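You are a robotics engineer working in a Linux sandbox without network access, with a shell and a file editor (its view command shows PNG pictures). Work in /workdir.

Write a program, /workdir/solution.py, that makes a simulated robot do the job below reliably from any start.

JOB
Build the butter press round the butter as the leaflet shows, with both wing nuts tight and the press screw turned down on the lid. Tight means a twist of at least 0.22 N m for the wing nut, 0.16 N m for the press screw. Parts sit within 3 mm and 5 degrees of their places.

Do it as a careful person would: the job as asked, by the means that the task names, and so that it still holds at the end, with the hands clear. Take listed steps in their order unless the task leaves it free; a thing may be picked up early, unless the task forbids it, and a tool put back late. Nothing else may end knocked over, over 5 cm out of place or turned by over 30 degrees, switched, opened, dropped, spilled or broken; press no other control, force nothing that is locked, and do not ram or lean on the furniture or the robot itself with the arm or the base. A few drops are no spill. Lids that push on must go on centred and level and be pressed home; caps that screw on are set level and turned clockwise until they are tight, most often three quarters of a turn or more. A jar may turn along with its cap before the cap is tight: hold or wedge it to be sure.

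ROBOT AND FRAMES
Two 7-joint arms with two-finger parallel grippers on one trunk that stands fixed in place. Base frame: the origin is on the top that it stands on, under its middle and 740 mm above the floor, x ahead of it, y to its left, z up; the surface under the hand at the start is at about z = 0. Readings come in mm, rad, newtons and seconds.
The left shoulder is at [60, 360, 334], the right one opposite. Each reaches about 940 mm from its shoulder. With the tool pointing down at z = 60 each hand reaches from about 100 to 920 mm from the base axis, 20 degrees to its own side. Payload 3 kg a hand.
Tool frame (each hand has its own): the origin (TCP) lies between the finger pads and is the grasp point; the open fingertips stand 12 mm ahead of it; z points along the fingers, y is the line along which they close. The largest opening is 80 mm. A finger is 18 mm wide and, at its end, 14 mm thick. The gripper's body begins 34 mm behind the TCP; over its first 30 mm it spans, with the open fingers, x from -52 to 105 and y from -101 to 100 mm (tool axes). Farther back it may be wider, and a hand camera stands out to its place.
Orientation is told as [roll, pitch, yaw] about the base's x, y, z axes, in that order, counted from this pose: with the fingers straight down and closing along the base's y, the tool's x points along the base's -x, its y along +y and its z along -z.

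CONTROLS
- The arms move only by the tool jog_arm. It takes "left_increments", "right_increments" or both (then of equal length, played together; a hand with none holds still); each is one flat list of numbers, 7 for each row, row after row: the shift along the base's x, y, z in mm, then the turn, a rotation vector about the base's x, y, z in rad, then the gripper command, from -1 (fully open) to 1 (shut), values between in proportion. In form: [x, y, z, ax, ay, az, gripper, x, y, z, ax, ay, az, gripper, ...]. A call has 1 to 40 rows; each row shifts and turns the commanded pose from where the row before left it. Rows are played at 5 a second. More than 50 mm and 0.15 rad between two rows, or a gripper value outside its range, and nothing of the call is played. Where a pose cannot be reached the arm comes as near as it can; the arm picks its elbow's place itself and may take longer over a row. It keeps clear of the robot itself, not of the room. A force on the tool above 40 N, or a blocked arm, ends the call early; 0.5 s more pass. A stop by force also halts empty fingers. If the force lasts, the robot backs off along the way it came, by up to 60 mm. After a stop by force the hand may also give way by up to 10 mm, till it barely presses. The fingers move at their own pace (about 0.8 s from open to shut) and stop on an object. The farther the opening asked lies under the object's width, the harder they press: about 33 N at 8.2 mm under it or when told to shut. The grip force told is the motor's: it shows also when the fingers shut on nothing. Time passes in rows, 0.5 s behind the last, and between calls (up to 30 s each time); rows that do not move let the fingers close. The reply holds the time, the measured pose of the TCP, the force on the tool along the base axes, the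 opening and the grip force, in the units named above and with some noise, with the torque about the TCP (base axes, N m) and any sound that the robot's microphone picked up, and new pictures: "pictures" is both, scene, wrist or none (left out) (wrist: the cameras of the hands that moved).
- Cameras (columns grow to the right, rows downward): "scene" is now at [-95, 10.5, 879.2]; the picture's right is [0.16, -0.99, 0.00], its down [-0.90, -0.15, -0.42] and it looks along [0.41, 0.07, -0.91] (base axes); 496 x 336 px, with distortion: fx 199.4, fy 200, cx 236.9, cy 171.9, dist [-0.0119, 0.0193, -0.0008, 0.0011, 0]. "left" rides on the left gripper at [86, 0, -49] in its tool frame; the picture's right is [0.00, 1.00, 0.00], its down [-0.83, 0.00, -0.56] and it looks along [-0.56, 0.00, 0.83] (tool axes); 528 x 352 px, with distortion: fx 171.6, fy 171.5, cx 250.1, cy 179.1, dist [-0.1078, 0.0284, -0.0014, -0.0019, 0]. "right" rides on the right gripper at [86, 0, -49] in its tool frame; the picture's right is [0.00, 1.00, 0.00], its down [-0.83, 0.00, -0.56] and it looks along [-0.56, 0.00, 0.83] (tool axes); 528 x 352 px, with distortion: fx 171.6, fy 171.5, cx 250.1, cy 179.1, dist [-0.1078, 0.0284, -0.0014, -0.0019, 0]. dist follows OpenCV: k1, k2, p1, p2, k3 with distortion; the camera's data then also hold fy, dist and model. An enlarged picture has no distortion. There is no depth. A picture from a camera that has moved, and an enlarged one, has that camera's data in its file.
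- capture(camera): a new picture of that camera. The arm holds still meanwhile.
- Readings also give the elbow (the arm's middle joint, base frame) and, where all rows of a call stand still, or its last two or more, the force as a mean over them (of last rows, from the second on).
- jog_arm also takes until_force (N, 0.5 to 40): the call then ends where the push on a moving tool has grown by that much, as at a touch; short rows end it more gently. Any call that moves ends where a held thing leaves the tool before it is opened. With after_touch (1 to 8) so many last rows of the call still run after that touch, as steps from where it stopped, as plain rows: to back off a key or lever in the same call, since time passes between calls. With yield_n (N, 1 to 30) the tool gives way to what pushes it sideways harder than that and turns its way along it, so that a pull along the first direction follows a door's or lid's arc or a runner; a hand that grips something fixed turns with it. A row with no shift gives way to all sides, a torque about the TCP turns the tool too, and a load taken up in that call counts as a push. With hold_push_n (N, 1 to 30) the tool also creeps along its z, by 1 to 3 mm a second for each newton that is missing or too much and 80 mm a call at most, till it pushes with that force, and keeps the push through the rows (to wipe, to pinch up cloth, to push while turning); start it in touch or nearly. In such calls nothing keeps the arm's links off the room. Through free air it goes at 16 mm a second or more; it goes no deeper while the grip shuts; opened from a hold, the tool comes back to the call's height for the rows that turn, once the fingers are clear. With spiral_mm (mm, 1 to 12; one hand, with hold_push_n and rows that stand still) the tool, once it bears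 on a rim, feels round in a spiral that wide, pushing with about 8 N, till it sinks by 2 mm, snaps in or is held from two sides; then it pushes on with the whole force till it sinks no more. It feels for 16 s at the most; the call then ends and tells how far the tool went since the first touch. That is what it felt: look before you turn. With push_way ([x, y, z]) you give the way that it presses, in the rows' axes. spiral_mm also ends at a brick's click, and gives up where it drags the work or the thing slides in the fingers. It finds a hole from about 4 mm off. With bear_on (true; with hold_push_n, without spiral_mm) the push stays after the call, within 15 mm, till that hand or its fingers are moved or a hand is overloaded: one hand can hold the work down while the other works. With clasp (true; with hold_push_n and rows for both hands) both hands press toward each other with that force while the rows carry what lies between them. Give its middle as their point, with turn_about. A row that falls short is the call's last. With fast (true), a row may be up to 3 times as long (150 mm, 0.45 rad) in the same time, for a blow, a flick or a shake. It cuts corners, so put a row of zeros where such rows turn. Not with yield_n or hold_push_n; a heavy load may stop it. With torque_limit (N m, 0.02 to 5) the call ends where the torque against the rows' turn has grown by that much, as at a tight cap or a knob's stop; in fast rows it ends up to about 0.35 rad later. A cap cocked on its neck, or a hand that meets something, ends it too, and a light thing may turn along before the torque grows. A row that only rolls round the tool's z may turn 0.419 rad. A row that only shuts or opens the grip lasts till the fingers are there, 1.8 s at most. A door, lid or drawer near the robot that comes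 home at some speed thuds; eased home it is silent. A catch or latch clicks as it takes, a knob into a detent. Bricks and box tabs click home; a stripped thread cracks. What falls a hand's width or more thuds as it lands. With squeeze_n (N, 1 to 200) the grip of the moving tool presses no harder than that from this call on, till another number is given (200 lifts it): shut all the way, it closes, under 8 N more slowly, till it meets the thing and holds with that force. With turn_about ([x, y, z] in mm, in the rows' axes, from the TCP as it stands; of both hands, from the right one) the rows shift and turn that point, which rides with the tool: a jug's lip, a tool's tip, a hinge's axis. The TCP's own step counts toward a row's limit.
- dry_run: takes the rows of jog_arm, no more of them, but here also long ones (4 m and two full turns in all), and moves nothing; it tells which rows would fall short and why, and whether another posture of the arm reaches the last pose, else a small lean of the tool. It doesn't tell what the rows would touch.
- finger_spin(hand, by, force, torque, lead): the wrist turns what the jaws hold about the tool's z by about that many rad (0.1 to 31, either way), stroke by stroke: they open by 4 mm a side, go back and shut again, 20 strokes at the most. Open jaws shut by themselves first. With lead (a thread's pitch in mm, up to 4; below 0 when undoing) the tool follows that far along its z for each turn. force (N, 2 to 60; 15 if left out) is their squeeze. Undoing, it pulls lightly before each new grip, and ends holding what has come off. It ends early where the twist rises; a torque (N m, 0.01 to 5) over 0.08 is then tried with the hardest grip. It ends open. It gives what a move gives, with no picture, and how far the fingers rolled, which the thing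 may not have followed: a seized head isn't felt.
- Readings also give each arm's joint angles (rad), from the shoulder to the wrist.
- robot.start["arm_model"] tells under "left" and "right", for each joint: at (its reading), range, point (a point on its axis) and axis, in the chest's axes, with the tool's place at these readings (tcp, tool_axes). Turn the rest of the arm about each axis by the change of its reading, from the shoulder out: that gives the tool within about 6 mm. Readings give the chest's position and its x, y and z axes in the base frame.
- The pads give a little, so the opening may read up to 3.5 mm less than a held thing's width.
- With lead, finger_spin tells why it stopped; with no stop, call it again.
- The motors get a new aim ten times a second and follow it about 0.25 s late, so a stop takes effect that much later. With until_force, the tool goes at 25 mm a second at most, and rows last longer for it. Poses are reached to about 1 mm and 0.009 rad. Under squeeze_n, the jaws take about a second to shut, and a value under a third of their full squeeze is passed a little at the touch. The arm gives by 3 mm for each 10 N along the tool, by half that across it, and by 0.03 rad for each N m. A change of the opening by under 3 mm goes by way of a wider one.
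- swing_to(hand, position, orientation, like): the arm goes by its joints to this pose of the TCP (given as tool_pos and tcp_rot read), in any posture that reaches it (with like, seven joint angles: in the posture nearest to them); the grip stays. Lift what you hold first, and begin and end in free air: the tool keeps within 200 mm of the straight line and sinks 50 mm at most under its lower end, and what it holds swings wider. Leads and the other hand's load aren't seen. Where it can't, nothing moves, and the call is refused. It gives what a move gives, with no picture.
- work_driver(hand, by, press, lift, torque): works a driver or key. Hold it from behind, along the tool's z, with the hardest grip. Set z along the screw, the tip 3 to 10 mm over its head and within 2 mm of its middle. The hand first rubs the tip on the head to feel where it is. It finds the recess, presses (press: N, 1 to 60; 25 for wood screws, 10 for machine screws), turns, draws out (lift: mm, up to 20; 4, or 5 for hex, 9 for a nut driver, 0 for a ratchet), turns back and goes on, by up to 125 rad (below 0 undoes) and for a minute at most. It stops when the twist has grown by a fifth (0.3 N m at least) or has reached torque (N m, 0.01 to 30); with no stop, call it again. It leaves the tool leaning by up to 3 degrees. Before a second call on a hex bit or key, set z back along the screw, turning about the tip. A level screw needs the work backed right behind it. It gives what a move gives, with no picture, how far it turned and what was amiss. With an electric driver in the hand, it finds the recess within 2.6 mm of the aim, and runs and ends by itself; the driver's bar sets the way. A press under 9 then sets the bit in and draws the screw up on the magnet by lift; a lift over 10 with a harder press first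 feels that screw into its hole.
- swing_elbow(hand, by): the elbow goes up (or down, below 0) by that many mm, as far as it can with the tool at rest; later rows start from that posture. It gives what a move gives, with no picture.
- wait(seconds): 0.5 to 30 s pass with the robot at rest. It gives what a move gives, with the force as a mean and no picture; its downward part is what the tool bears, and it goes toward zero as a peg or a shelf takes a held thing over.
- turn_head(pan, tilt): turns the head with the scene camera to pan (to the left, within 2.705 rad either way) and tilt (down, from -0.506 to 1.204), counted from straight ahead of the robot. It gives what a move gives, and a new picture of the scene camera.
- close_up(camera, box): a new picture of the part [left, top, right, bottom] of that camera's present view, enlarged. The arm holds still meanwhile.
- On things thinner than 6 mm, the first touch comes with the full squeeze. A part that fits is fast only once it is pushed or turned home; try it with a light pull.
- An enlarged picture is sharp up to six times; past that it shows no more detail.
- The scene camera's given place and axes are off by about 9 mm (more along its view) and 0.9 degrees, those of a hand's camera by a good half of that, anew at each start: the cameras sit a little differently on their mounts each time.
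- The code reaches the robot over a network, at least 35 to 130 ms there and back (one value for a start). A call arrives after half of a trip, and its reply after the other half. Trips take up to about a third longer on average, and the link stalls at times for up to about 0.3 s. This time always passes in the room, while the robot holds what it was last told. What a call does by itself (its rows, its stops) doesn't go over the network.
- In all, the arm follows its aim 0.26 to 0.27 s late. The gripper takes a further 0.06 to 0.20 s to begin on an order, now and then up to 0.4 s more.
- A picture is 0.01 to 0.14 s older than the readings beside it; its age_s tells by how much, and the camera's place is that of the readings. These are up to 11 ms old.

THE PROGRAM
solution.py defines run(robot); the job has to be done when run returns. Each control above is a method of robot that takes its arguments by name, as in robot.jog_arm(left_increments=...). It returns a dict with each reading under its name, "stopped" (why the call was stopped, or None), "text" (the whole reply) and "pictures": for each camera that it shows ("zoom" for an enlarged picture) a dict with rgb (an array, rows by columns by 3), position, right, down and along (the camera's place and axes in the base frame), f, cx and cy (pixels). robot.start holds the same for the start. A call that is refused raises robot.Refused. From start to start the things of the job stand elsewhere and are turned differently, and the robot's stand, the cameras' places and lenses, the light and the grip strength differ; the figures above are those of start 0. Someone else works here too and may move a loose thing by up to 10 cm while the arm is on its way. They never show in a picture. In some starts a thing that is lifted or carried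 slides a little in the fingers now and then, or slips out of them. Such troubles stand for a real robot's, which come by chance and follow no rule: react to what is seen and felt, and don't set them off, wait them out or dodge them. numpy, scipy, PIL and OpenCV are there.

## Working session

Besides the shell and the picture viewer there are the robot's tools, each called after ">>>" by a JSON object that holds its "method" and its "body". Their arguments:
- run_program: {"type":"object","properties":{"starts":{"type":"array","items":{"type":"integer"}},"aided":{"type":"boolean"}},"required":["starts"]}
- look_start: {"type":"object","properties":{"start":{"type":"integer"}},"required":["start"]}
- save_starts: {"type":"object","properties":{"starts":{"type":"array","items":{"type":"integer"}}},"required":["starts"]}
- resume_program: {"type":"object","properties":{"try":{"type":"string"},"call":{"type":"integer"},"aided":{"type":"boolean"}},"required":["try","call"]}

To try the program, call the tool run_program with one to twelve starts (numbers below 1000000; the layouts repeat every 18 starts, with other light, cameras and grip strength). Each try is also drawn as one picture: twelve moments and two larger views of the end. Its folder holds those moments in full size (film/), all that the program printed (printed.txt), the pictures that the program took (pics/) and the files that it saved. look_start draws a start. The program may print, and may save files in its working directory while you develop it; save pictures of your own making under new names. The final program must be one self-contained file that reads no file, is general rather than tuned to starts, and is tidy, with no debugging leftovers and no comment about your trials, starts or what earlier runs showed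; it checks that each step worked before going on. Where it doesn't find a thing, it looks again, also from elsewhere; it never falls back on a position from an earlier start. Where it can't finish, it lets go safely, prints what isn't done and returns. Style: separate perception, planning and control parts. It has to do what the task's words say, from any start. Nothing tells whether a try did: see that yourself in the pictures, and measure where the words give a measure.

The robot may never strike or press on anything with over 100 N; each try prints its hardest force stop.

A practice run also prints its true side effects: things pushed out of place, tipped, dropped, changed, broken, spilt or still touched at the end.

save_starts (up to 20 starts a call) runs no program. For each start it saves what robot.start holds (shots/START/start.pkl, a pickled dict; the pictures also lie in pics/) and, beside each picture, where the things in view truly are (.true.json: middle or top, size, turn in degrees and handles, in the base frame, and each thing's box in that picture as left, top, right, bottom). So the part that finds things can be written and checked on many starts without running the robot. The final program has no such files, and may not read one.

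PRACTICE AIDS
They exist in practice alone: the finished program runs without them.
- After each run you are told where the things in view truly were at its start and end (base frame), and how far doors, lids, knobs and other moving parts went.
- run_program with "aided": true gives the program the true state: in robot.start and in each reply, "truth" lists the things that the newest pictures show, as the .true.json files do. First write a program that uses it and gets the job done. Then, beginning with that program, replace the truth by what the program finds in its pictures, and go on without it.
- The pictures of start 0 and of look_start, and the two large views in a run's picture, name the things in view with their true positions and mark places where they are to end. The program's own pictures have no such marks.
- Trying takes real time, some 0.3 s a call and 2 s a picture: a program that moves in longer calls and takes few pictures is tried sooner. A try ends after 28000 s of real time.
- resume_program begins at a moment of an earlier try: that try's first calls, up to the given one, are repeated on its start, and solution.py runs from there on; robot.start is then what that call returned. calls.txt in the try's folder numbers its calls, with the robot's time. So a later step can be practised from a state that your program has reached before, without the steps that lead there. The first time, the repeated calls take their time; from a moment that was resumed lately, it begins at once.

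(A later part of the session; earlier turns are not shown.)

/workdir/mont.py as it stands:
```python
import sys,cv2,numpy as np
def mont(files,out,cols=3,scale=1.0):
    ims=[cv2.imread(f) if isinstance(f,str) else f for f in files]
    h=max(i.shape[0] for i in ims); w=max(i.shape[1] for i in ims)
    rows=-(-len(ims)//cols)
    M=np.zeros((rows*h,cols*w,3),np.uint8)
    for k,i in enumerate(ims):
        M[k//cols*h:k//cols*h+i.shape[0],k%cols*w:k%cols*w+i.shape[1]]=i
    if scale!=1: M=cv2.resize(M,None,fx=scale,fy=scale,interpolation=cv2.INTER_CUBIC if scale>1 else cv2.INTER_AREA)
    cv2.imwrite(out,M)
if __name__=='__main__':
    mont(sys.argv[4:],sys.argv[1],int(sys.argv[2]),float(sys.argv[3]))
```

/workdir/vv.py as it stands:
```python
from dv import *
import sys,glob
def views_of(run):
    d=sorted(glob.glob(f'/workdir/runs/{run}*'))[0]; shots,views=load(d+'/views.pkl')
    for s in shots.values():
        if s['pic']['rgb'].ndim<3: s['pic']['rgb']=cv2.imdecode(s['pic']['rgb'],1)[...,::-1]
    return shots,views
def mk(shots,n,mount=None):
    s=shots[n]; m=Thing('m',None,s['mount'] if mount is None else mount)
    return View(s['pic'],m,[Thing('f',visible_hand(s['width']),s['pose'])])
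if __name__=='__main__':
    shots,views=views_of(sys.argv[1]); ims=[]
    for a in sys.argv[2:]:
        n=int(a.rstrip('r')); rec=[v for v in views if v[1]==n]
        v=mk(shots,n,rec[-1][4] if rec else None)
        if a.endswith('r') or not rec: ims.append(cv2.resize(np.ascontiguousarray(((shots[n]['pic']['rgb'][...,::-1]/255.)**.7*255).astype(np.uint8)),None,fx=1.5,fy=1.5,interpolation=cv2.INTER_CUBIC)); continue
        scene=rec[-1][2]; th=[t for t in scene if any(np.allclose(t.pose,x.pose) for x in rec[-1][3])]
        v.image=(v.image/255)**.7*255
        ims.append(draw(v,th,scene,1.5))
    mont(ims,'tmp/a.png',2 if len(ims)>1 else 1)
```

>>> {"method": "run_program", "body": {"starts": [159,144,163,164,165,167,170,172,173,174,176,178], "aided": true}}

```text
start 159: the program ran to its end; ended at 3156 s after 1699 calls; force stops 5, the hardest at 40 N; side effects: none; picture: runs/042_start159/film.png
truly, at the start (base frame, mm): press board middle [294.0, 45.0, 79.0], turned -88.0 degrees; pattern plate middle [193.0, 299.0, 9.0], turned -68.0 degrees; butter block middle [298.0, 456.0, 24.0], turned -96.0 degrees; long mould side middle [399.0, 377.0, 45.0], turned -87.0 degrees; short mould end middle [472.0, -157.0, 40.0], turned -99.0 degrees; brass clamp middle [339.0, -139.0, 18.0], turned -85.0 degrees; long mould side middle [451.0, 380.0, 45.0], turned -87.0 degrees; short mould end middle [462.0, -216.0, 40.0], turned -99.0 degrees; brass clamp middle [228.0, -187.0, 18.0], turned -102.0 degrees; pressing lid middle [348.0, -255.0, 17.0], turned -96.0 degrees; crossbar middle [457.0, 143.0, 11.0], turned -94.0 degrees; wing nut middle [150.0, -245.0, 11.0], turned -105.0 degrees; wing nut middle [259.0, -333.0, 11.0],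 turned -82.0 degrees; press screw middle [453.0, -274.0, 44.0], turned -99.0 degrees; holding block middle [462.0, -216.0, 12.0], turned -99.0 degrees; leaflet middle [638.0, 70.0, 133.0], turned -90.0 degrees
truly, at the end (base frame, mm): press board middle [294.0, 45.0, 79.0], turned -88.0 degrees; pattern plate middle [295.0, 46.0, 31.0], turned 92.0 degrees; butter block middle [294.0, 46.0, 60.0], turned 92.0 degrees; long mould side middle [399.0, 377.0, 45.0], turned -87.0 degrees; short mould end middle [472.0, -157.0, 40.0], turned -99.0 degrees; brass clamp middle [339.0, -139.0, 18.0], turned -85.0 degrees; long mould side middle [451.0, 380.0, 45.0], turned -87.0 degrees; short mould end middle [462.0, -216.0, 40.0], turned -99.0 degrees; brass clamp middle [228.0, -187.0, 18.0], turned -102.0 degrees; pressing lid middle [348.0, -255.0, 17.0], turned -96.0 degrees; crossbar middle [457.0, 143.0, 11.0], turned -94.0 degrees; wing nut middle [150.0, -245.0, 11.0], turned -105.0 degrees; wing nut middle [259.0, -333.0, 11.0], turned -82.0 degrees; press screw middle [453.0, -274.0, 44.0], turned -99.0 degrees
Trouble: the hand met something on its way.
Trouble: the hand met something on its way.
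Trouble: the hand met something on its way.
Trouble: the hand met something on its way.
Trouble: the hand met something on its way.
FAILED Blocked('the hand met something on its way')

start 144: the program ran to its end; ended at 1786 s after 941 calls; force stops 0; side effects: none; picture: runs/042_start144/film.png
truly, at the start (base frame, mm): press board middle [291.0, 64.0, 79.0], turned -100.0 degrees; pattern plate middle [258.0, 298.0, 9.0], turned -82.0 degrees; butter block middle [237.0, 472.0, 24.0], turned -117.0 degrees; long mould side middle [409.0, 325.0, 45.0], turned -100.0 degrees; short mould end middle [471.0, -159.0, 40.0], turned -86.0 degrees; brass clamp middle [357.0, -133.0, 18.0], turned -82.0 degrees; long mould side middle [460.0, 316.0, 45.0], turned -100.0 degrees; short mould end middle [475.0, -218.0, 40.0], turned -86.0 degrees; brass clamp middle [169.0, -180.0, 18.0], turned -121.0 degrees; pressing lid middle [366.0, -233.0, 17.0], turned -74.0 degrees; crossbar middle [463.0, 74.0, 11.0], turned -81.0 degrees; wing nut middle [167.0, -255.0, 11.0], turned -70.0 degrees; press screw middle [479.0, -276.0, 44.0], turned -86.0 degrees; grooved block middle [435.0, 320.0, 9.0], turned -100.0 degrees; holding block middle [475.0, -218.0, 12.0], turned -86.0 degrees; leaflet middle [621.0, 122.0, 133.0], turned -87.0 degrees
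truly, at the end (base frame, mm): press board middle [291.0, 64.0, 79.0], turned -100.0 degrees; long mould side middle [257.0, 70.0, 55.0], turned -99.0 degrees; short mould end middle [282.0, 8.0, 60.0], turned -100.0 degrees; brass clamp middle [280.0, -5.0, 82.0], turned -100.0 degrees; long mould side middle [325.0, 58.0, 55.0], turned 80.0 degrees; short mould end middle [300.0, 119.0, 60.0], turned 80.0 degrees; brass clamp middle [303.0, 133.0, 82.0], turned -100.0 degrees; pressing lid middle [291.0, 64.0, 97.0], turned 81.0 degrees; crossbar middle [291.0, 63.0, 137.0], turned -100.0 degrees; wing nut middle [273.0, -42.0, 157.0], turned 101.0 degrees; wing nut middle [309.0, 171.0, 157.0], turned 146.0 degrees; press screw middle [291.0, 63.0, 150.0], turned -93.0 degrees
Trouble: the part slipped out of the fingers.

start 163: the program ran to its end; ended at 1208 s after 629 calls; force stops 0; side effects: none; picture: runs/042_start163/film.png
truly, at the start (base frame, mm): press board middle [292.0, 46.0, 79.0], turned -82.0 degrees; pattern plate middle [327.0, 257.0, 9.0], turned -110.0 degrees; butter block middle [295.0, 459.0, 24.0], turned -84.0 degrees; long mould side middle [419.0, 395.0, 45.0], turned -95.0 degrees; short mould end middle [444.0, -122.0, 40.0], turned -80.0 degrees; brass clamp middle [280.0, -141.0, 18.0], turned -92.0 degrees; long mould side middle [471.0, 391.0, 45.0], turned -95.0 degrees; short mould end middle [454.0, -181.0, 40.0], turned -80.0 degrees; brass clamp middle [234.0, -178.0, 18.0], turned -98.0 degrees; pressing lid middle [346.0, -229.0, 17.0], turned -85.0 degrees; crossbar middle [496.0, 72.0, 11.0], turned -90.0 degrees; wing nut middle [148.0, -194.0, 11.0], turned -110.0 degrees; wing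 nut middle [366.0, -328.0, 11.0], turned -74.0 degrees; press screw middle [464.0, -239.0, 44.0], turned -80.0 degrees; leaflet middle [638.0, 70.0, 133.0], turned -90.0 degrees; grooved block middle [445.0, 393.0, 9.0], turned -95.0 degrees
truly, at the end (base frame, mm): press board middle [291.0, 46.0, 79.0], turned -82.0 degrees; pattern plate middle [291.0, 45.0, 31.0], turned -82.0 degrees; long mould side middle [257.0, 40.0, 55.0], turned -82.0 degrees; short mould end middle [284.0, 101.0, 60.0], turned -82.0 degrees; brass clamp middle [301.0, -25.0, 82.0], turned -82.0 degrees; long mould side middle [325.0, 50.0, 55.0], turned 98.0 degrees; short mould end middle [299.0, -11.0, 60.0], turned -82.0 degrees; brass clamp middle [282.0, 116.0, 82.0], turned -82.0 degrees; pressing lid middle [291.0, 45.0, 97.0], turned -82.0 degrees; crossbar middle [291.0, 46.0, 137.0], turned -82.0 degrees; wing nut middle [276.0, 152.0, 157.0], turned -106.0 degrees; wing nut middle [306.0, -61.0, 157.0], turned -65.0 degrees; press screw middle [291.0, 46.0, 150.0], turned -77.0 degrees
Trouble: the part slipped out of the fingers.
Trouble: the part slipped out of the fingers.

start 164: the program ran to its end; ended at 1197 s after 633 calls; force stops 0; side effects: none; picture: runs/042_start164/film.png
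truly, at the start (base frame, mm): press board middle [278.0, 52.0, 79.0], turned -89.0 degrees; pattern plate middle [269.0, 290.0, 9.0], turned -98.0 degrees; butter block middle [241.0, 462.0, 24.0], turned -66.0 degrees; long mould side middle [414.0, 376.0, 45.0], turned -99.0 degrees; short mould end middle [470.0, -197.0, 40.0], turned -65.0 degrees; brass clamp middle [345.0, -125.0, 18.0], turned -82.0 degrees; long mould side middle [466.0, 369.0, 45.0], turned -99.0 degrees; short mould end middle [495.0, -252.0, 40.0], turned -65.0 degrees; brass clamp middle [185.0, -158.0, 18.0], turned -64.0 degrees; pressing lid middle [353.0, -243.0, 17.0], turned -97.0 degrees; crossbar middle [432.0, 101.0, 11.0], turned -68.0 degrees; wing nut middle [186.0, -235.0, 11.0], turned -86.0 degrees; wing nut middle [328.0, -360.0, 11.0], turned -83.0 degrees; press screw middle [519.0, -305.0, 44.0], turned -65.0 degrees; grooved block middle [440.0, 372.0, 9.0], turned -99.0 degrees; holding block middle [495.0, -252.0, 12.0], turned -65.0 degrees
truly, at the end (base frame, mm): press board middle [278.0, 52.0, 79.0], turned -89.0 degrees; butter block middle [278.0, 52.0, 60.0], turned -89.0 degrees; long mould side middle [244.0, 51.0, 55.0], turned -89.0 degrees; short mould end middle [279.0, -5.0, 60.0], turned -89.0 degrees; brass clamp middle [277.0, 123.0, 82.0], turned -90.0 degrees; long mould side middle [312.0, 52.0, 55.0], turned 91.0 degrees; short mould end middle [277.0, 108.0, 60.0], turned 91.0 degrees; brass clamp middle [279.0, -18.0, 82.0], turned -89.0 degrees; pressing lid middle [279.0, 52.0, 97.0], turned -89.0 degrees; crossbar middle [277.0, 52.0, 137.0], turned -89.0 degrees; wing nut middle [276.0, 160.0, 157.0], turned -69.0 degrees; wing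 nut middle [279.0, -56.0, 157.0], turned -66.0 degrees; press screw middle [277.0, 52.0, 150.0], turned -35.0 degrees
Trouble: the fingers did not get the plate.
Trouble: the part slipped out of the fingers.

start 165: the program ran to its end; ended at 1202 s after 614 calls; force stops 0; side effects: none; picture: runs/042_start165/film.png
truly, at the start (base frame, mm): press board middle [322.0, 84.0, 79.0], turned -92.0 degrees; pattern plate middle [196.0, 185.0, 9.0], turned -91.0 degrees; butter block middle [276.0, 466.0, 24.0], turned -86.0 degrees; long mould side middle [417.0, 386.0, 45.0], turned -111.0 degrees; short mould end middle [450.0, -155.0, 40.0], turned -92.0 degrees; brass clamp middle [179.0, -101.0, 18.0], turned -78.0 degrees; long mould side middle [465.0, 367.0, 45.0], turned -111.0 degrees; short mould end middle [448.0, -215.0, 40.0], turned -92.0 degrees; brass clamp middle [188.0, -186.0, 18.0], turned -55.0 degrees; pressing lid middle [330.0, -291.0, 17.0], turned -104.0 degrees; crossbar middle [492.0, 61.0, 11.0], turned -91.0 degrees; wing nut middle [196.0, -260.0, 11.0], turned -119.0 degrees; wing nut middle [249.0, -316.0, 11.0], turned -79.0 degrees; press screw middle [447.0, -273.0, 44.0], turned -92.0 degrees; leaflet middle [629.0, 14.0, 133.0], turned -89.0 degrees; grooved block middle [441.0, 376.0, 9.0], turned -111.0 degrees
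truly, at the end (base frame, mm): press board middle [322.0, 83.0, 79.0], turned -92.0 degrees; long mould side middle [288.0, 85.0, 55.0], turned -92.0 degrees; short mould end middle [320.0, 26.0, 60.0], turned -92.0 degrees; brass clamp middle [325.0, 152.0, 82.0], turned -92.0 degrees; long mould side middle [356.0, 82.0, 55.0], turned 88.0 degrees; short mould end middle [324.0, 139.0, 60.0], turned -92.0 degrees; brass clamp middle [320.0, 13.0, 82.0], turned -93.0 degrees; pressing lid middle [323.0, 84.0, 97.0], turned -92.0 degrees; crossbar middle [322.0, 83.0, 137.0], turned -92.0 degrees; wing nut middle [318.0, -25.0, 157.0], turned -71.0 degrees; wing nut middle [326.0, 191.0, 157.0], turned -29.0 degrees; press screw middle [322.0, 83.0, 150.0], turned -96.0 degrees
Trouble: the clamp has shifted in the fingers.

start 167: the program ran to its end; ended at 994 s after 539 calls; force stops 0; side effects: none; picture: runs/042_start167/film.png
truly, at the start (base frame, mm): press board middle [309.0, 49.0, 79.0], turned -75.0 degrees; pattern plate middle [319.0, 280.0, 9.0], turned -92.0 degrees; butter block middle [275.0, 438.0, 24.0], turned -127.0 degrees; long mould side middle [427.0, 372.0, 45.0], turned -79.0 degrees; short mould end middle [473.0, -170.0, 40.0], turned -99.0 degrees; brass clamp middle [259.0, -121.0, 18.0], turned -84.0 degrees; long mould side middle [478.0, 381.0, 45.0], turned -79.0 degrees; short mould end middle [463.0, -229.0, 40.0], turned -99.0 degrees; brass clamp middle [290.0, -185.0, 18.0], turned -95.0 degrees; pressing lid middle [325.0, -303.0, 17.0], turned -76.0 degrees; crossbar middle [462.0, 98.0, 11.0], turned -83.0 degrees; wing nut middle [201.0, -203.0, 11.0], turned -86.0 degrees; wing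 nut middle [215.0, -337.0, 11.0], turned -104.0 degrees; press screw middle [454.0, -286.0, 44.0], turned -99.0 degrees; grooved block middle [453.0, 376.0, 9.0], turned -79.0 degrees; leaflet middle [633.0, 65.0, 133.0], turned -90.0 degrees
truly, at the end (base frame, mm): press board middle [310.0, 49.0, 79.0], turned -75.0 degrees; pattern plate middle [310.0, 49.0, 31.0], turned -76.0 degrees; long mould side middle [343.0, 58.0, 55.0], turned 104.0 degrees; short mould end middle [295.0, 104.0, 60.0], turned -75.0 degrees; brass clamp middle [292.0, 117.0, 82.0], turned -76.0 degrees; long mould side middle [276.0, 40.0, 55.0], turned -76.0 degrees; short mould end middle [324.0, -5.0, 60.0], turned -75.0 degrees; brass clamp middle [327.0, -19.0, 82.0], turned -76.0 degrees; pressing lid middle [310.0, 49.0, 97.0], turned -75.0 degrees; crossbar middle [310.0, 49.0, 137.0], turned -75.0 degrees; wing nut middle [337.0, -56.0, 157.0], turned -99.0 degrees; wing nut middle [282.0, 153.0, 157.0], turned -57.0 degrees; press screw middle [310.0, 49.0, 150.0], turned -113.0 degrees

start 170: the program ran to its end; ended at 1087 s after 562 calls; force stops 0; side effects: none; picture: runs/042_start170/film.png
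truly, at the start (base frame, mm): press board middle [328.0, 73.0, 79.0], turned -94.0 degrees; pattern plate middle [160.0, 188.0, 9.0], turned -97.0 degrees; butter block middle [320.0, 437.0, 24.0], turned -69.0 degrees; long mould side middle [437.0, 345.0, 45.0], turned -86.0 degrees; short mould end middle [453.0, -178.0, 40.0], turned -87.0 degrees; brass clamp middle [191.0, -117.0, 18.0], turned -70.0 degrees; long mould side middle [489.0, 349.0, 45.0], turned -86.0 degrees; short mould end middle [457.0, -237.0, 40.0], turned -87.0 degrees; brass clamp middle [330.0, -115.0, 18.0], turned -101.0 degrees; pressing lid middle [334.0, -201.0, 17.0], turned -93.0 degrees; crossbar middle [476.0, -2.0, 11.0], turned -77.0 degrees; wing nut middle [144.0, -248.0, 11.0], turned -66.0 degrees; wing nut middle [244.0, -320.0, 11.0], turned -121.0 degrees; press screw middle [460.0, -295.0, 44.0], turned -87.0 degrees; grooved block middle [463.0, 347.0, 9.0], turned -86.0 degrees; holding block middle [457.0, -237.0, 12.0], turned -87.0 degrees
truly, at the end (base frame, mm): press board middle [329.0, 75.0, 79.0], turned -94.0 degrees; butter block middle [327.0, 75.0, 60.0], turned 86.0 degrees; long mould side middle [363.0, 73.0, 55.0], turned 86.0 degrees; short mould end middle [333.0, 132.0, 60.0], turned -94.0 degrees; brass clamp middle [323.0, 5.0, 82.0], turned -94.0 degrees; long mould side middle [294.0, 78.0, 55.0], turned -94.0 degrees; short mould end middle [325.0, 19.0, 60.0], turned -94.0 degrees; brass clamp middle [334.0, 146.0, 82.0], turned -95.0 degrees; pressing lid middle [330.0, 75.0, 97.0], turned -94.0 degrees; crossbar middle [330.0, 76.0, 137.0], turned -94.0 degrees; wing nut middle [320.0, -33.0, 157.0], turned -75.0 degrees; wing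 nut middle [337.0, 183.0, 157.0], turned -119.0 degrees; press screw middle [330.0, 76.0, 150.0], turned -76.0 degrees

start 172: the program ran to its end; ended at 1185 s after 629 calls; force stops 1, the hardest at 40 N; side effects: none; picture: runs/042_start172/film.png
truly, at the start (base frame, mm): press board middle [315.0, 60.0, 79.0], turned -98.0 degrees; pattern plate middle [155.0, 179.0, 9.0], turned -78.0 degrees; butter block middle [289.0, 459.0, 24.0], turned -116.0 degrees; long mould side middle [425.0, 355.0, 45.0], turned -82.0 degrees; short mould end middle [461.0, -193.0, 40.0], turned -95.0 degrees; brass clamp middle [354.0, -124.0, 18.0], turned -109.0 degrees; long mould side middle [476.0, 362.0, 45.0], turned -82.0 degrees; short mould end middle [456.0, -253.0, 40.0], turned -95.0 degrees; brass clamp middle [224.0, -131.0, 18.0], turned -104.0 degrees; pressing lid middle [336.0, -286.0, 17.0], turned -98.0 degrees; crossbar middle [473.0, 9.0, 11.0], turned -96.0 degrees; wing nut middle [187.0, -265.0, 11.0], turned -59.0 degrees; wing nut middle [234.0, -273.0, 11.0], turned -104.0 degrees; press screw middle [450.0, -310.0, 44.0], turned -95.0 degrees; grooved block middle [450.0, 358.0, 9.0], turned -82.0 degrees; leaflet middle [638.0, 70.0, 133.0], turned -90.0 degrees
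truly, at the end (base frame, mm): press board middle [314.0, 59.0, 79.0], turned -98.0 degrees; long mould side middle [348.0, 54.0, 55.0], turned 82.0 degrees; short mould end middle [306.0, 3.0, 60.0], turned -98.0 degrees; brass clamp middle [324.0, 129.0, 82.0], turned -99.0 degrees; long mould side middle [279.0, 64.0, 55.0], turned -98.0 degrees; short mould end middle [323.0, 115.0, 60.0], turned -98.0 degrees; brass clamp middle [304.0, -10.0, 82.0], turned -98.0 degrees; pressing lid middle [315.0, 60.0, 97.0], turned -98.0 degrees; crossbar middle [314.0, 60.0, 137.0], turned -99.0 degrees; wing nut middle [298.0, -48.0, 157.0], turned -34.0 degrees; wing nut middle [330.0, 166.0, 157.0], turned -79.0 degrees; press screw middle [314.0, 60.0, 150.0], turned -90.0 degrees
Trouble: the fingers met something beside the plate.

start 173: the program ran to its end; ended at 1136 s after 592 calls; force stops 1, the hardest at 40 N; side effects: none; picture: runs/042_start173/film.png
truly, at the start (base frame, mm): press board middle [312.0, 38.0, 79.0], turned -88.0 degrees; pattern plate middle [162.0, 231.0, 9.0], turned -111.0 degrees; butter block middle [245.0, 459.0, 24.0], turned -78.0 degrees; long mould side middle [427.0, 370.0, 45.0], turned -72.0 degrees; short mould end middle [461.0, -213.0, 40.0], turned -87.0 degrees; brass clamp middle [277.0, -131.0, 18.0], turned -90.0 degrees; long mould side middle [477.0, 386.0, 45.0], turned -72.0 degrees; short mould end middle [464.0, -273.0, 40.0], turned -87.0 degrees; brass clamp middle [312.0, -192.0, 18.0], turned -90.0 degrees; pressing lid middle [338.0, -288.0, 17.0], turned -93.0 degrees; crossbar middle [464.0, 110.0, 11.0], turned -92.0 degrees; wing nut middle [211.0, -275.0, 11.0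], turned -102.0 degrees; wing nut middle [271.0, -340.0, 11.0], turned -86.0 degrees; press screw middle [467.0, -331.0, 44.0], turned -87.0 degrees; leaflet middle [638.0, 70.0, 133.0], turned -90.0 degrees; grooved block middle [452.0, 378.0, 9.0], turned -72.0 degrees
truly, at the end (base frame, mm): press board middle [312.0, 38.0, 79.0], turned -88.0 degrees; butter block middle [313.0, 40.0, 60.0], turned -88.0 degrees; long mould side middle [346.0, 39.0, 55.0], turned 92.0 degrees; short mould end middle [310.0, 95.0, 60.0], turned -88.0 degrees; brass clamp middle [309.0, 108.0, 82.0], turned -88.0 degrees; long mould side middle [278.0, 37.0, 55.0], turned -88.0 degrees; short mould end middle [314.0, -18.0, 60.0], turned -88.0 degrees; brass clamp middle [315.0, -32.0, 82.0], turned -88.0 degrees; pressing lid middle [312.0, 38.0, 97.0], turned -88.0 degrees; crossbar middle [312.0, 39.0, 137.0], turned -88.0 degrees; wing nut middle [308.0, 146.0, 157.0], turned -71.0 degrees; wing nut middle [317.0, -70.0, 157.0], turned -65.0 degrees; press screw middle [312.0, 39.0, 150.0], turned 138.0 degrees

start 174: the program ran to its end; ended at 1427 s after 754 calls; force stops 0; side effects: none; picture: runs/042_start174/film.png
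truly, at the start (base frame, mm): press board middle [271.0, 67.0, 79.0], turned -104.0 degrees; pattern plate middle [215.0, 288.0, 9.0], turned -128.0 degrees; butter block middle [239.0, 474.0, 24.0], turned -73.0 degrees; long mould side middle [413.0, 338.0, 45.0], turned -110.0 degrees; short mould end middle [474.0, -168.0, 40.0], turned -100.0 degrees; brass clamp middle [216.0, -133.0, 18.0], turned -98.0 degrees; long mould side middle [461.0, 320.0, 45.0], turned -110.0 degrees; short mould end middle [464.0, -228.0, 40.0], turned -100.0 degrees; brass clamp middle [183.0, -180.0, 18.0], turned -95.0 degrees; pressing lid middle [319.0, -257.0, 17.0], turned -86.0 degrees; crossbar middle [455.0, 80.0, 11.0], turned -101.0 degrees; wing nut middle [157.0, -242.0, 11.0], turned -96.0 degrees; wing nut middle [340.0, -354.0, 11.0], turned -79.0 degrees; press screw middle [454.0, -285.0, 44.0], turned -100.0 degrees; leaflet middle [638.0, 70.0, 133.0], turned -90.0 degrees; holding block middle [464.0, -228.0, 12.0], turned -100.0 degrees
truly, at the end (base frame, mm): press board middle [270.0, 67.0, 79.0], turned -104.0 degrees; long mould side middle [237.0, 76.0, 55.0], turned -105.0 degrees; short mould end middle [284.0, 122.0, 60.0], turned -105.0 degrees; brass clamp middle [289.0, 135.0, 82.0], turned 75.0 degrees; long mould side middle [304.0, 59.0, 55.0], turned 76.0 degrees; short mould end middle [256.0, 13.0, 60.0], turned -104.0 degrees; brass clamp middle [253.0, -1.0, 82.0], turned -104.0 degrees; pressing lid middle [270.0, 68.0, 97.0], turned -105.0 degrees; crossbar middle [271.0, 67.0, 137.0], turned -104.0 degrees; wing nut middle [243.0, -37.0, 157.0], turned -85.0 degrees; wing nut middle [297.0, 172.0, 157.0], turned -38.0 degrees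; press screw middle [271.0, 67.0, 150.0], turned -98.0 degrees
Trouble: the part slipped out of the fingers.
Trouble: the clamp has shifted in the fingers.
Trouble: the lid is not where it was.

start 176: the program ran to its end; ended at 1437 s after 723 calls; force stops 0; side effects: none; picture: runs/042_start176/film.png
truly, at the start (base frame, mm): press board middle [301.0, 50.0, 79.0], turned -71.0 degrees; pattern plate middle [179.0, 279.0, 9.0], turned -115.0 degrees; butter block middle [258.0, 458.0, 24.0], turned -112.0 degrees; long mould side middle [401.0, 424.0, 45.0], turned -102.0 degrees; short mould end middle [463.0, -210.0, 40.0], turned -87.0 degrees; brass clamp middle [298.0, -132.0, 18.0], turned -99.0 degrees; long mould side middle [452.0, 413.0, 45.0], turned -102.0 degrees; short mould end middle [466.0, -270.0, 40.0], turned -87.0 degrees; brass clamp middle [256.0, -190.0, 18.0], turned -86.0 degrees; pressing lid middle [326.0, -280.0, 17.0], turned -90.0 degrees; crossbar middle [470.0, -11.0, 11.0], turned -87.0 degrees; wing nut middle [196.0, -140.0, 11.0], turned -113.0 degrees; wing nut middle [167.0, -223.0, 11.0], turned -54.0 degrees; press screw middle [469.0, -328.0, 44.0], turned -87.0 degrees; leaflet middle [619.0, 70.0, 133.0], turned -87.0 degrees; holding block middle [466.0, -270.0, 12.0], turned -87.0 degrees
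truly, at the end (base frame, mm): press board middle [299.0, 49.0, 79.0], turned -71.0 degrees; butter block middle [300.0, 48.0, 60.0], turned 109.0 degrees; long mould side middle [266.0, 38.0, 55.0], turned -71.0 degrees; short mould end middle [316.0, -4.0, 60.0], turned -71.0 degrees; brass clamp middle [277.0, 116.0, 82.0], turned -71.0 degrees; long mould side middle [331.0, 60.0, 55.0], turned 109.0 degrees; short mould end middle [280.0, 102.0, 60.0], turned -71.0 degrees; brass clamp middle [321.0, -16.0, 82.0], turned -71.0 degrees; pressing lid middle [299.0, 49.0, 97.0], turned -72.0 degrees; crossbar middle [299.0, 50.0, 137.0], turned -71.0 degrees; wing nut middle [333.0, -53.0, 157.0], turned -95.0 degrees; wing nut middle [264.0, 152.0, 157.0], turned -49.0 degrees; press screw middle [299.0, 50.0, 150.0], turned 161.0 degrees
Trouble: the plate is not where it was.
Trouble: the plate is not where it was.
Trouble: the fingers met something beside the crossbar.

start 178: the program ran to its end; ended at 1152 s after 610 calls; force stops 0; side effects: none; picture: runs/042_start178/film.png
truly, at the start (base frame, mm): press board middle [283.0, 49.0, 79.0], turned -65.0 degrees; pattern plate middle [242.0, 287.0, 9.0], turned -100.0 degrees; butter block middle [243.0, 478.0, 24.0], turned -121.0 degrees; long mould side middle [387.0, 319.0, 45.0], turned -94.0 degrees; short mould end middle [469.0, -199.0, 40.0], turned -74.0 degrees; brass clamp middle [263.0, -136.0, 18.0], turned -91.0 degrees; long mould side middle [439.0, 315.0, 45.0], turned -94.0 degrees; short mould end middle [486.0, -256.0, 40.0], turned -74.0 degrees; brass clamp middle [350.0, -188.0, 18.0], turned -87.0 degrees; pressing lid middle [357.0, -317.0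, 17.0], turned -114.0 degrees; crossbar middle [456.0, 20.0, 11.0], turned -89.0 degrees; wing nut middle [246.0, -256.0, 11.0], turned -117.0 degrees; wing nut middle [156.0, -231.0, 11.0], turned -114.0 degrees; press screw middle [502.0, -312.0, 44.0], turned -74.0 degrees; leaflet middle [617.0, 126.0, 133.0], turned -89.0 degrees; holding block middle [486.0, -256.0, 12.0], turned -74.0 degrees
truly, at the end (base frame, mm): press board middle [283.0, 49.0, 79.0], turned -65.0 degrees; long mould side middle [252.0, 34.0, 55.0], turned -64.0 degrees; short mould end middle [308.0, -2.0, 60.0], turned -64.0 degrees; brass clamp middle [253.0, 113.0, 82.0], turned -64.0 degrees; long mould side middle [315.0, 64.0, 55.0], turned 115.0 degrees; short mould end middle [259.0, 101.0, 60.0], turned 115.0 degrees; brass clamp middle [314.0, -14.0, 82.0], turned -64.0 degrees; pressing lid middle [284.0, 49.0, 97.0], turned -65.0 degrees; crossbar middle [284.0, 48.0, 137.0], turned -64.0 degrees; wing nut middle [330.0, -49.0, 157.0], turned -90.0 degrees; wing nut middle [246.0, -102.0, 8.0], turned 4.0 degrees; press screw middle [502.0, -312.0, 44.0], turned -73.0 degrees
Trouble: the part slipped out of the fingers.
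Trouble: the part slipped out of the fingers.
Trouble: no hand can bring the nut to its place.
Trouble: no hand can bring the nut to its place.
Trouble: no hand can bring the nut to its place.
Trouble: no hand can bring the nut to its place.
Trouble: no hand can bring the nut to its place.
FAILED Trouble('no hand can bring the nut to its place')
```

```bash
cd /workdir; ./lg 042_start178 470 9999 210 ' turn | refine | lifted' | head -50; echo; ./lg 042_start159 0 9999 200 ' turn | refine | lifted|locate| refound ' | head -50
```

```text
 472  884.9 locate 0.29 0.72 <nut [241.5 -107.7 8.2] 2.7 err [0.94 0.27 -0.69] -0.3 t90> [0.35 -0.94 0.01] v466 v469 v472
 474  890.5 plan nut right drag 1.16 [5.7 -23.1 11.5] 0 0.15 [305.1 -171.4] 
 476  894.0 close look 0.81 [-0.17 0.38] <nut [241.3 -107.3 8.2] 2.9 err [0.74 0.65 -0.69] -0.1 t90> v476
 479  900.4 dragged [-47.3 47.8 -0.92](1 2 1) [0.40 -0.40 0.40] 0
 508  948.4 locate 0.30 0.74 <nut [247.4 -112.3 8.0] 3.8 err [0.63 0.67 0.18] -0.2 t90> [0.03 -1 0.02] v502 v505 v508
 508  948.4 TROUBLE no hand can bring the nut to its place [[344.2 -231.6 350.6]]
 533  997.4 locate 0.29 0.73 <nut [247.2 -112.2 8.2] 3.9 err [0.49 0.76 0.29] -0.1 t90> [0.03 -1 0] v527 v530 v533
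 533  997.4 TROUBLE no hand can bring the nut to its place [[344.7 -231.6 349.8]]
 558 1045.0 locate 0.29 0.73 <nut [247.3 -112.5 8.2] 3.9 err [0.51 0.50 0.26] -0.1 t90> [0.02 -1 0.01] v552 v555 v558
 558 1045.0 TROUBLE no hand can bring the nut to its place [[343.6 -231.6 349.8]]
 583 1092.5 locate 0.31 0.76 <nut [247.2 -112.2 7.5] 4.0 err [0.43 0.73 -0.15] -0.0 t90> [0.02 -1 0.03] v577 v580 v583
 583 1092.5 TROUBLE no hand can bring the nut to its place [[343.8 -232.0 350.3]]
 608 1141.6 locate 0.30 0.74 <nut [247.4 -112.2 7.8] 4.1 err [0.59 0.79 0.06] 0.1 t90> [0.03 -1 0.02] v602 v605 v608
 608 1141.6 TROUBLE no hand can bring the nut to its place [[344.2 -231.3 350.2]]
<run_path>.Trouble: no hand can bring the nut to its place
 610 1151.9 END 1507.9 62.7

  24   53.0 calibrated [0.83 0.83 0.84 0.85 0.86 0.90] [[1.60 -0.75 4.9](-6 -4 6) [-1.49 -0.96 8.2](-6 2 -0)] <board [294.8 44.8 -0] 91.9 err [0.79 -0.21 -0] -0.1 t0>
 300  594.2 plan plate right drag 6.1 [-12.1 -7.0 32.3] 0.30 0.85 [257.3 298.5] 
 302  597.8 close look 0.83 [-1.18 0.11] <plate [193.1 298.6 0] 112.3 err [0.10 -0.37 0] 0.3 t0> v302
 305  605.7 dragged [-1.33 -0.13 -0.13](-1 -2 1) [-2.20 -0.40 6.6] 13.5
 310  610.2 close look 0.83 [-0.32 -0.44] <plate [255.6 297.9 -0] 135.0 err [-0.37 -1.05 -0] 0.0 t0> v310
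 313  620.5 plan plate right fit 3.6 [-10.0 0 21.8] 0.15 0.10 [295.0 44.4] 
 315  623.8 close look 0.89 [-0.20 0.23] <plate [255.4 298.2 -0] 135.0 err [-0.57 -0.82 -0] -0.0 t0> v315
 318  628.8 gripped 52.2 [-0.70 -0.30 -0.62]
 322  640.2   held 0.51 0.89 [-1.46 -0.15 2.34](0 -89 -2) <plate [292.5 43.7 35.8] -88.5 err [-0.54 -1.28 1.75] -0.5 t5> <plate [292.9 46.1 33.1] -88.1 err [-0.04 0.27 -0.90] -0.1 t5>
 322  640.2 sight 0.89 [-0.25 1.90] [-1.46 -0.15 2.34](0 -89 -2) v322 <plate [292.9 46.1 33.1] -88.1 err [-0.04 0.27 -0.90] -0.1 t5>
 324  644.0   binds [0.19 -0.07 4.0](2 2 -5) [-0.30 -1.40 0.90]
 326  646.6   binds [0.29 -0.17 3.8](7 4 -2) [0 0 0.50]
 328  649.6 insert [0.19 -0.77 -0.62](3 0 -3) [0.20 -0.70 0.50] [0.09 0 0]
 332  653.7 verify 0.82 [0.28 0.74 -0.11] v332 <plate [294.9 45.2 21.9] -88.1 err [-0.08 -0.72 -0.11] -0.1 t0>
 339  667.9 plan butter left carry 4.0 [16.0 0 28.9] 0.45 0.17 [293.7 69.5] 
 341  671.0 close look 0.65 [-2.97 0.78] <butter [295.8 456.8 4.0] 83.3 err [-2.22 0.79 -0.50] -0.7 t0> v341
 344  676.9 gripped 48.0 [-0.16 0.78 -0.66]
 349  693.2 set down [0.02 0.06 0.03](2 4 3)
 353  697.5 close look 0.68 [-2.48 0.97] <butter [291.3 70.5 40.0] -87.9 err [-2.74 0.49 -0.50] 0.1 t0> v353
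 360  714.7 plan butter right fit 5.1 [-10.0 0 26.0] 0 0.92 [294.6 44.5] 
 362  717.5 close look 0.83 [2.69 -1.39] <butter [293.9 69.1 40.0] -87.7 err [-0.05 -0.90 -0.50] 0.3 t0> v362
 365  723.5 gripped 48.1 [-0.65 -0.81 0.80]
 368  728.3   held 0.71 0.76 [-0.17 -0.25 0.68](0 14 -1) <butter [293.3 43.8 52.7] -87.7 err [0.33 -0.19 -0.81] 0.3 t0> <butter [293.3 43.4 52.2] -87.6 err [0.29 -0.32 -1.28] 0.4 t0>
 368  728.3 sight 0.76 [-0.09 0.83] [-0.54 -0.29 0.21](0 1 -0) v368 <butter [293.3 43.8 52.7] -87.7 err [0.33 -0.19 -0.81] 0.3 t0>
 370  731.8 insert [-0.03 0.45 -0.22](-1 0 3) [-0.30 -0.50 -2] [0.03 0 -0.01]
 374  736.1 verify 0.83 [-0.01 0.11 0.40] v374 <butter [294.6 44.8 40.4] -87.9 err [0.54 -1.28 -0.10] 0.1 t0>
 377  741.5 plan side right pinchcarry 5.5 [72.0 0 37.0] 0.80 0.70 [477.0 -60.0] [1 0 0]
 379  744.4 close look 0.52 [6.6 -8.3] <side [500.4 -213.7 38.4] 79.3 err [13.0 -586.9 -7.3] -13.7 t0> v379
 380  745.9 stop stopped in row 3 (right hand): the force on the tool passed its limit at 40 N (the readings are from after the stop); the commanded pose is now the measured one [480.1 -110.4 59.1] [0
 380  745.9 TROUBLE the hand met something on its way [[480.1 -110.4 59.1]]
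 681 1293.8 plan side right drag 8.7 [2.45 -22.4 36.4] 0 0.42 [555.2 -290.6] 
 683 1296.5 close look 0.74 [-0.67 -2.13] <side [490.9 -229.1 34.2] 81.9 err [55.6 -600.3 -14.7] -11.1 t0> v683
 684 1298.1 stop stopped in row 4 (right hand): the force on the tool passed its limit at 40 N (the readings are from after the stop); the commanded pose is now the measured one [453.4 -222.1 84.4] [-
 684 1298.1 TROUBLE the hand met something on its way [[453.4 -222.1 84.4]]
1020 1907.5 plan side right drag 8.4 [2.46 -22.3 35.8] 0 0.71 [554.9 -291.0] 
1022 1910.2 close look 0.46 [3.8 -0.87] <side [495.1 -228.2 36.3] 83.2 err [59.9 -600.1 -14.2] -9.8 t0> v1022
1023 1911.7 stop stopped in row 4 (right hand): the force on the tool passed its limit at 40 N (the readings are from after the stop); the commanded pose is now the measured one [456.4 -223.6 84.6] [-
1023 1911.7 TROUBLE the hand met something on its way [[456.4 -223.6 84.6]]
1384 2582.6 plan side right drag 8.0 [2.40 -22.3 35.4] 0 0.71 [555.0 -291.0] 
1386 2585.3 close look 0.57 [0.66 -2.43] <side [492.0 -229.8 37.8] 80.7 err [57.2 -600.0 -13.6] -12.3 t0> v1386
1387 2586.8 stop stopped in row 4 (right hand): the force on the tool passed its limit at 40 N (the readings are from after the stop); the commanded pose is now the measured one [453.3 -223.2 84.2] [-
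1387 2586.8 TROUBLE the hand met something on its way [[453.3 -223.2 84.2]]
1690 3140.4 plan side right drag 9.3 [2.73 -24.5 35.0] 0.30 1.06 [554.6 -291.0] 
1692 3143.3 close look 0.58 [5.5 -0.58] <side [496.4 -227.9 37.1] 84.0 err [9.2 -603.2 -14.3] -9.0 t0> v1692
1693 3144.8 stop stopped in row 4 (right hand): the force on the tool passed its limit at 40 N (the readings are from after the stop); the commanded pose is now the measured one [457.7 -223.3 86.4] [0
1693 3144.8 TROUBLE the hand met something on its way [[457.7 -223.3 86.4]]
<run_path>.Blocked: the hand met something on its way

1699 3156.3 END 3074.6 350.5
```

```bash
cd /workdir && grep -E ' (detect|found|suspect|locate) ' runs/042_start159/log.txt | awk '$1<300' | grep -E 'rack|side|dish|butter|locate' | cut -c1-170 | head -40; cat > m.py <<'E'
from dv import *
from vv import views_of, mk
shots,views=views_of('042_start159')
s2,_=views_of('042_start178')
print([k for k in shots if k<120])
ims=[np.ascontiguousarray(S[k]['pic']['rgb'][...,::-1]) for S,k in ((shots,37),(shots,341),(shots,353),(s2,502),(s2,505),(s2,max(k for k in s2 if k<500 and k>484)))]
mont(ims,'tmp/a.png',3)
E
./py m.py
```

```text
  37   73.2 detect rack False []
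  37   73.2 detect rack True [0.62 0.40 0.38 0.33]
  37   73.2 found rack <rack [425.4 377.5 -0.00] 93.1 err [0.44 -1.46 -0.00] 0.1 t0>
  37   73.2 detect side False [0.00 0.00 0.00 0.00]
  37   73.2 detect side True [0.30 0.29 0.18 0.13]
  37   73.2 found side None
  37   73.2 detect side False [0.00 0.00 0.00 0.00]
  37   73.2 detect side True [0.30 0.29 0.18 0.13]
  37   73.2 found side None
  37   73.2 detect dish False []
  37   73.2 detect dish True [0.51 0.50 0.43 0.40]
  37   73.2 found dish <dish [299.4 456.2 0.00] 84.0 err [1.41 0.20 -0.50] 0.0 t0>
  37   73.2 detect butter False [0.54 0.54 0.00 0.00]
  37   73.2 found butter <butter [302.1 455.8 4.0] 83.5 err [4.1 -0.21 -0.50] -0.5 t0>
  37   73.2 detect side False [0.00 0.00 0.00 0.00]
  37   73.2 detect side True [0.13 0.11 0.08 0.07]
  46   88.7 locate -0.01 0.25 <side [258.3 233.1 113.9] 113.8 err [-138.7 -150.9 32.6] 20.8 t0> [-0.19 -0.03 -0.98] v40 v43 v46
  46   88.7 detect side False [0.00 0.00 0.00 0.00]
  46   88.7 detect side True [0.13 0.11 0.08 0.07]
  55  101.4 locate -0.04 0.23 <side [275.2 197.0 13.8] -69.9 err [-122.5 -182.6 5.7] 17.1 t0> [-0.08 -0.01 1.00] v49 v52 v55
  72  136.0 detect rack False []
  72  136.0 detect rack True [0.41 0.30 0.27 0.22]
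  72  136.0 detect side False []
  72  136.0 detect side True [0.37 0.30 0.23 0.20]
  72  136.0 detect side False []
  72  136.0 detect side True [0.37 0.30 0.23 0.20]
  72  136.0 detect butter False [0.54 0.54 0.00 0.00]
  72  136.0 detect side False []
  72  136.0 detect side True [0.37 0.30 0.23 0.20]
  86  176.1 locate 0.01 0.06 <side [29.0 327.2 11.0] 26.3 err [-386.4 -16.6 -34.9] -66.7 t0> [-0.03 -1.00 -0.02] v76 v81 v86
 100  208.7 locate 0.09 0.45 <side [494.7 -204.8 34.8] 80.4 err [59.2 -575.7 -10.6] -12.6 t0> [-0.11 -0.99 -0.01] v94 v97 v100
 100  208.7 detect side False []
 100  208.7 detect side True [0.37 0.30 0.23 0.20]
 117  256.6 locate 0.03 0.14 <side [17.2 389.6 20.9] 142.5 err [-404.6 -16.4 -26.0] 49.5 t0> [0.22 -0.97 -0.05] v107 v112 v117
 126  273.4 locate 0.02 0.53 <side [455.6 191.9 149.9] -160.4 err [29.4 -192.7 132.0] -73.4 t0> [0.63 -0.27 0.73] v120 v123 v126
 136  288.6 locate -0.00 0.40 <end [339.7 456.3 1.79] -6.6 err [-145.6 614.9 -9.2] -87.6 t0> [0.42 -0.00 0.91] v130 v133 v136
 147  313.3 locate 0.13 0.84 <end [471.6 -157.7 8.2] 80.8 err [-0.30 -0.49 0.19] -0.2 t0> [-0.01 0.00 1.00] v141 v144 v147
 156  329.1 locate 0.22 0.59 <screw [452.0 -276.7 9.0] -37.5 err [-0.62 -1.28 -0.27] 61.5 t0> [0.02 -0.04 1.00] v150 v153 v156
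 168  348.6 detect rack False []
 168  348.6 detect rack True [0.39 0.36 0.32 0.29]
[7, 9, 11, 20, 22, 24, 28, 31, 37, 40, 43, 46, 49, 52, 55, 63, 66, 72, 76, 81, 86, 94, 97, 100, 107, 112, 117]
```

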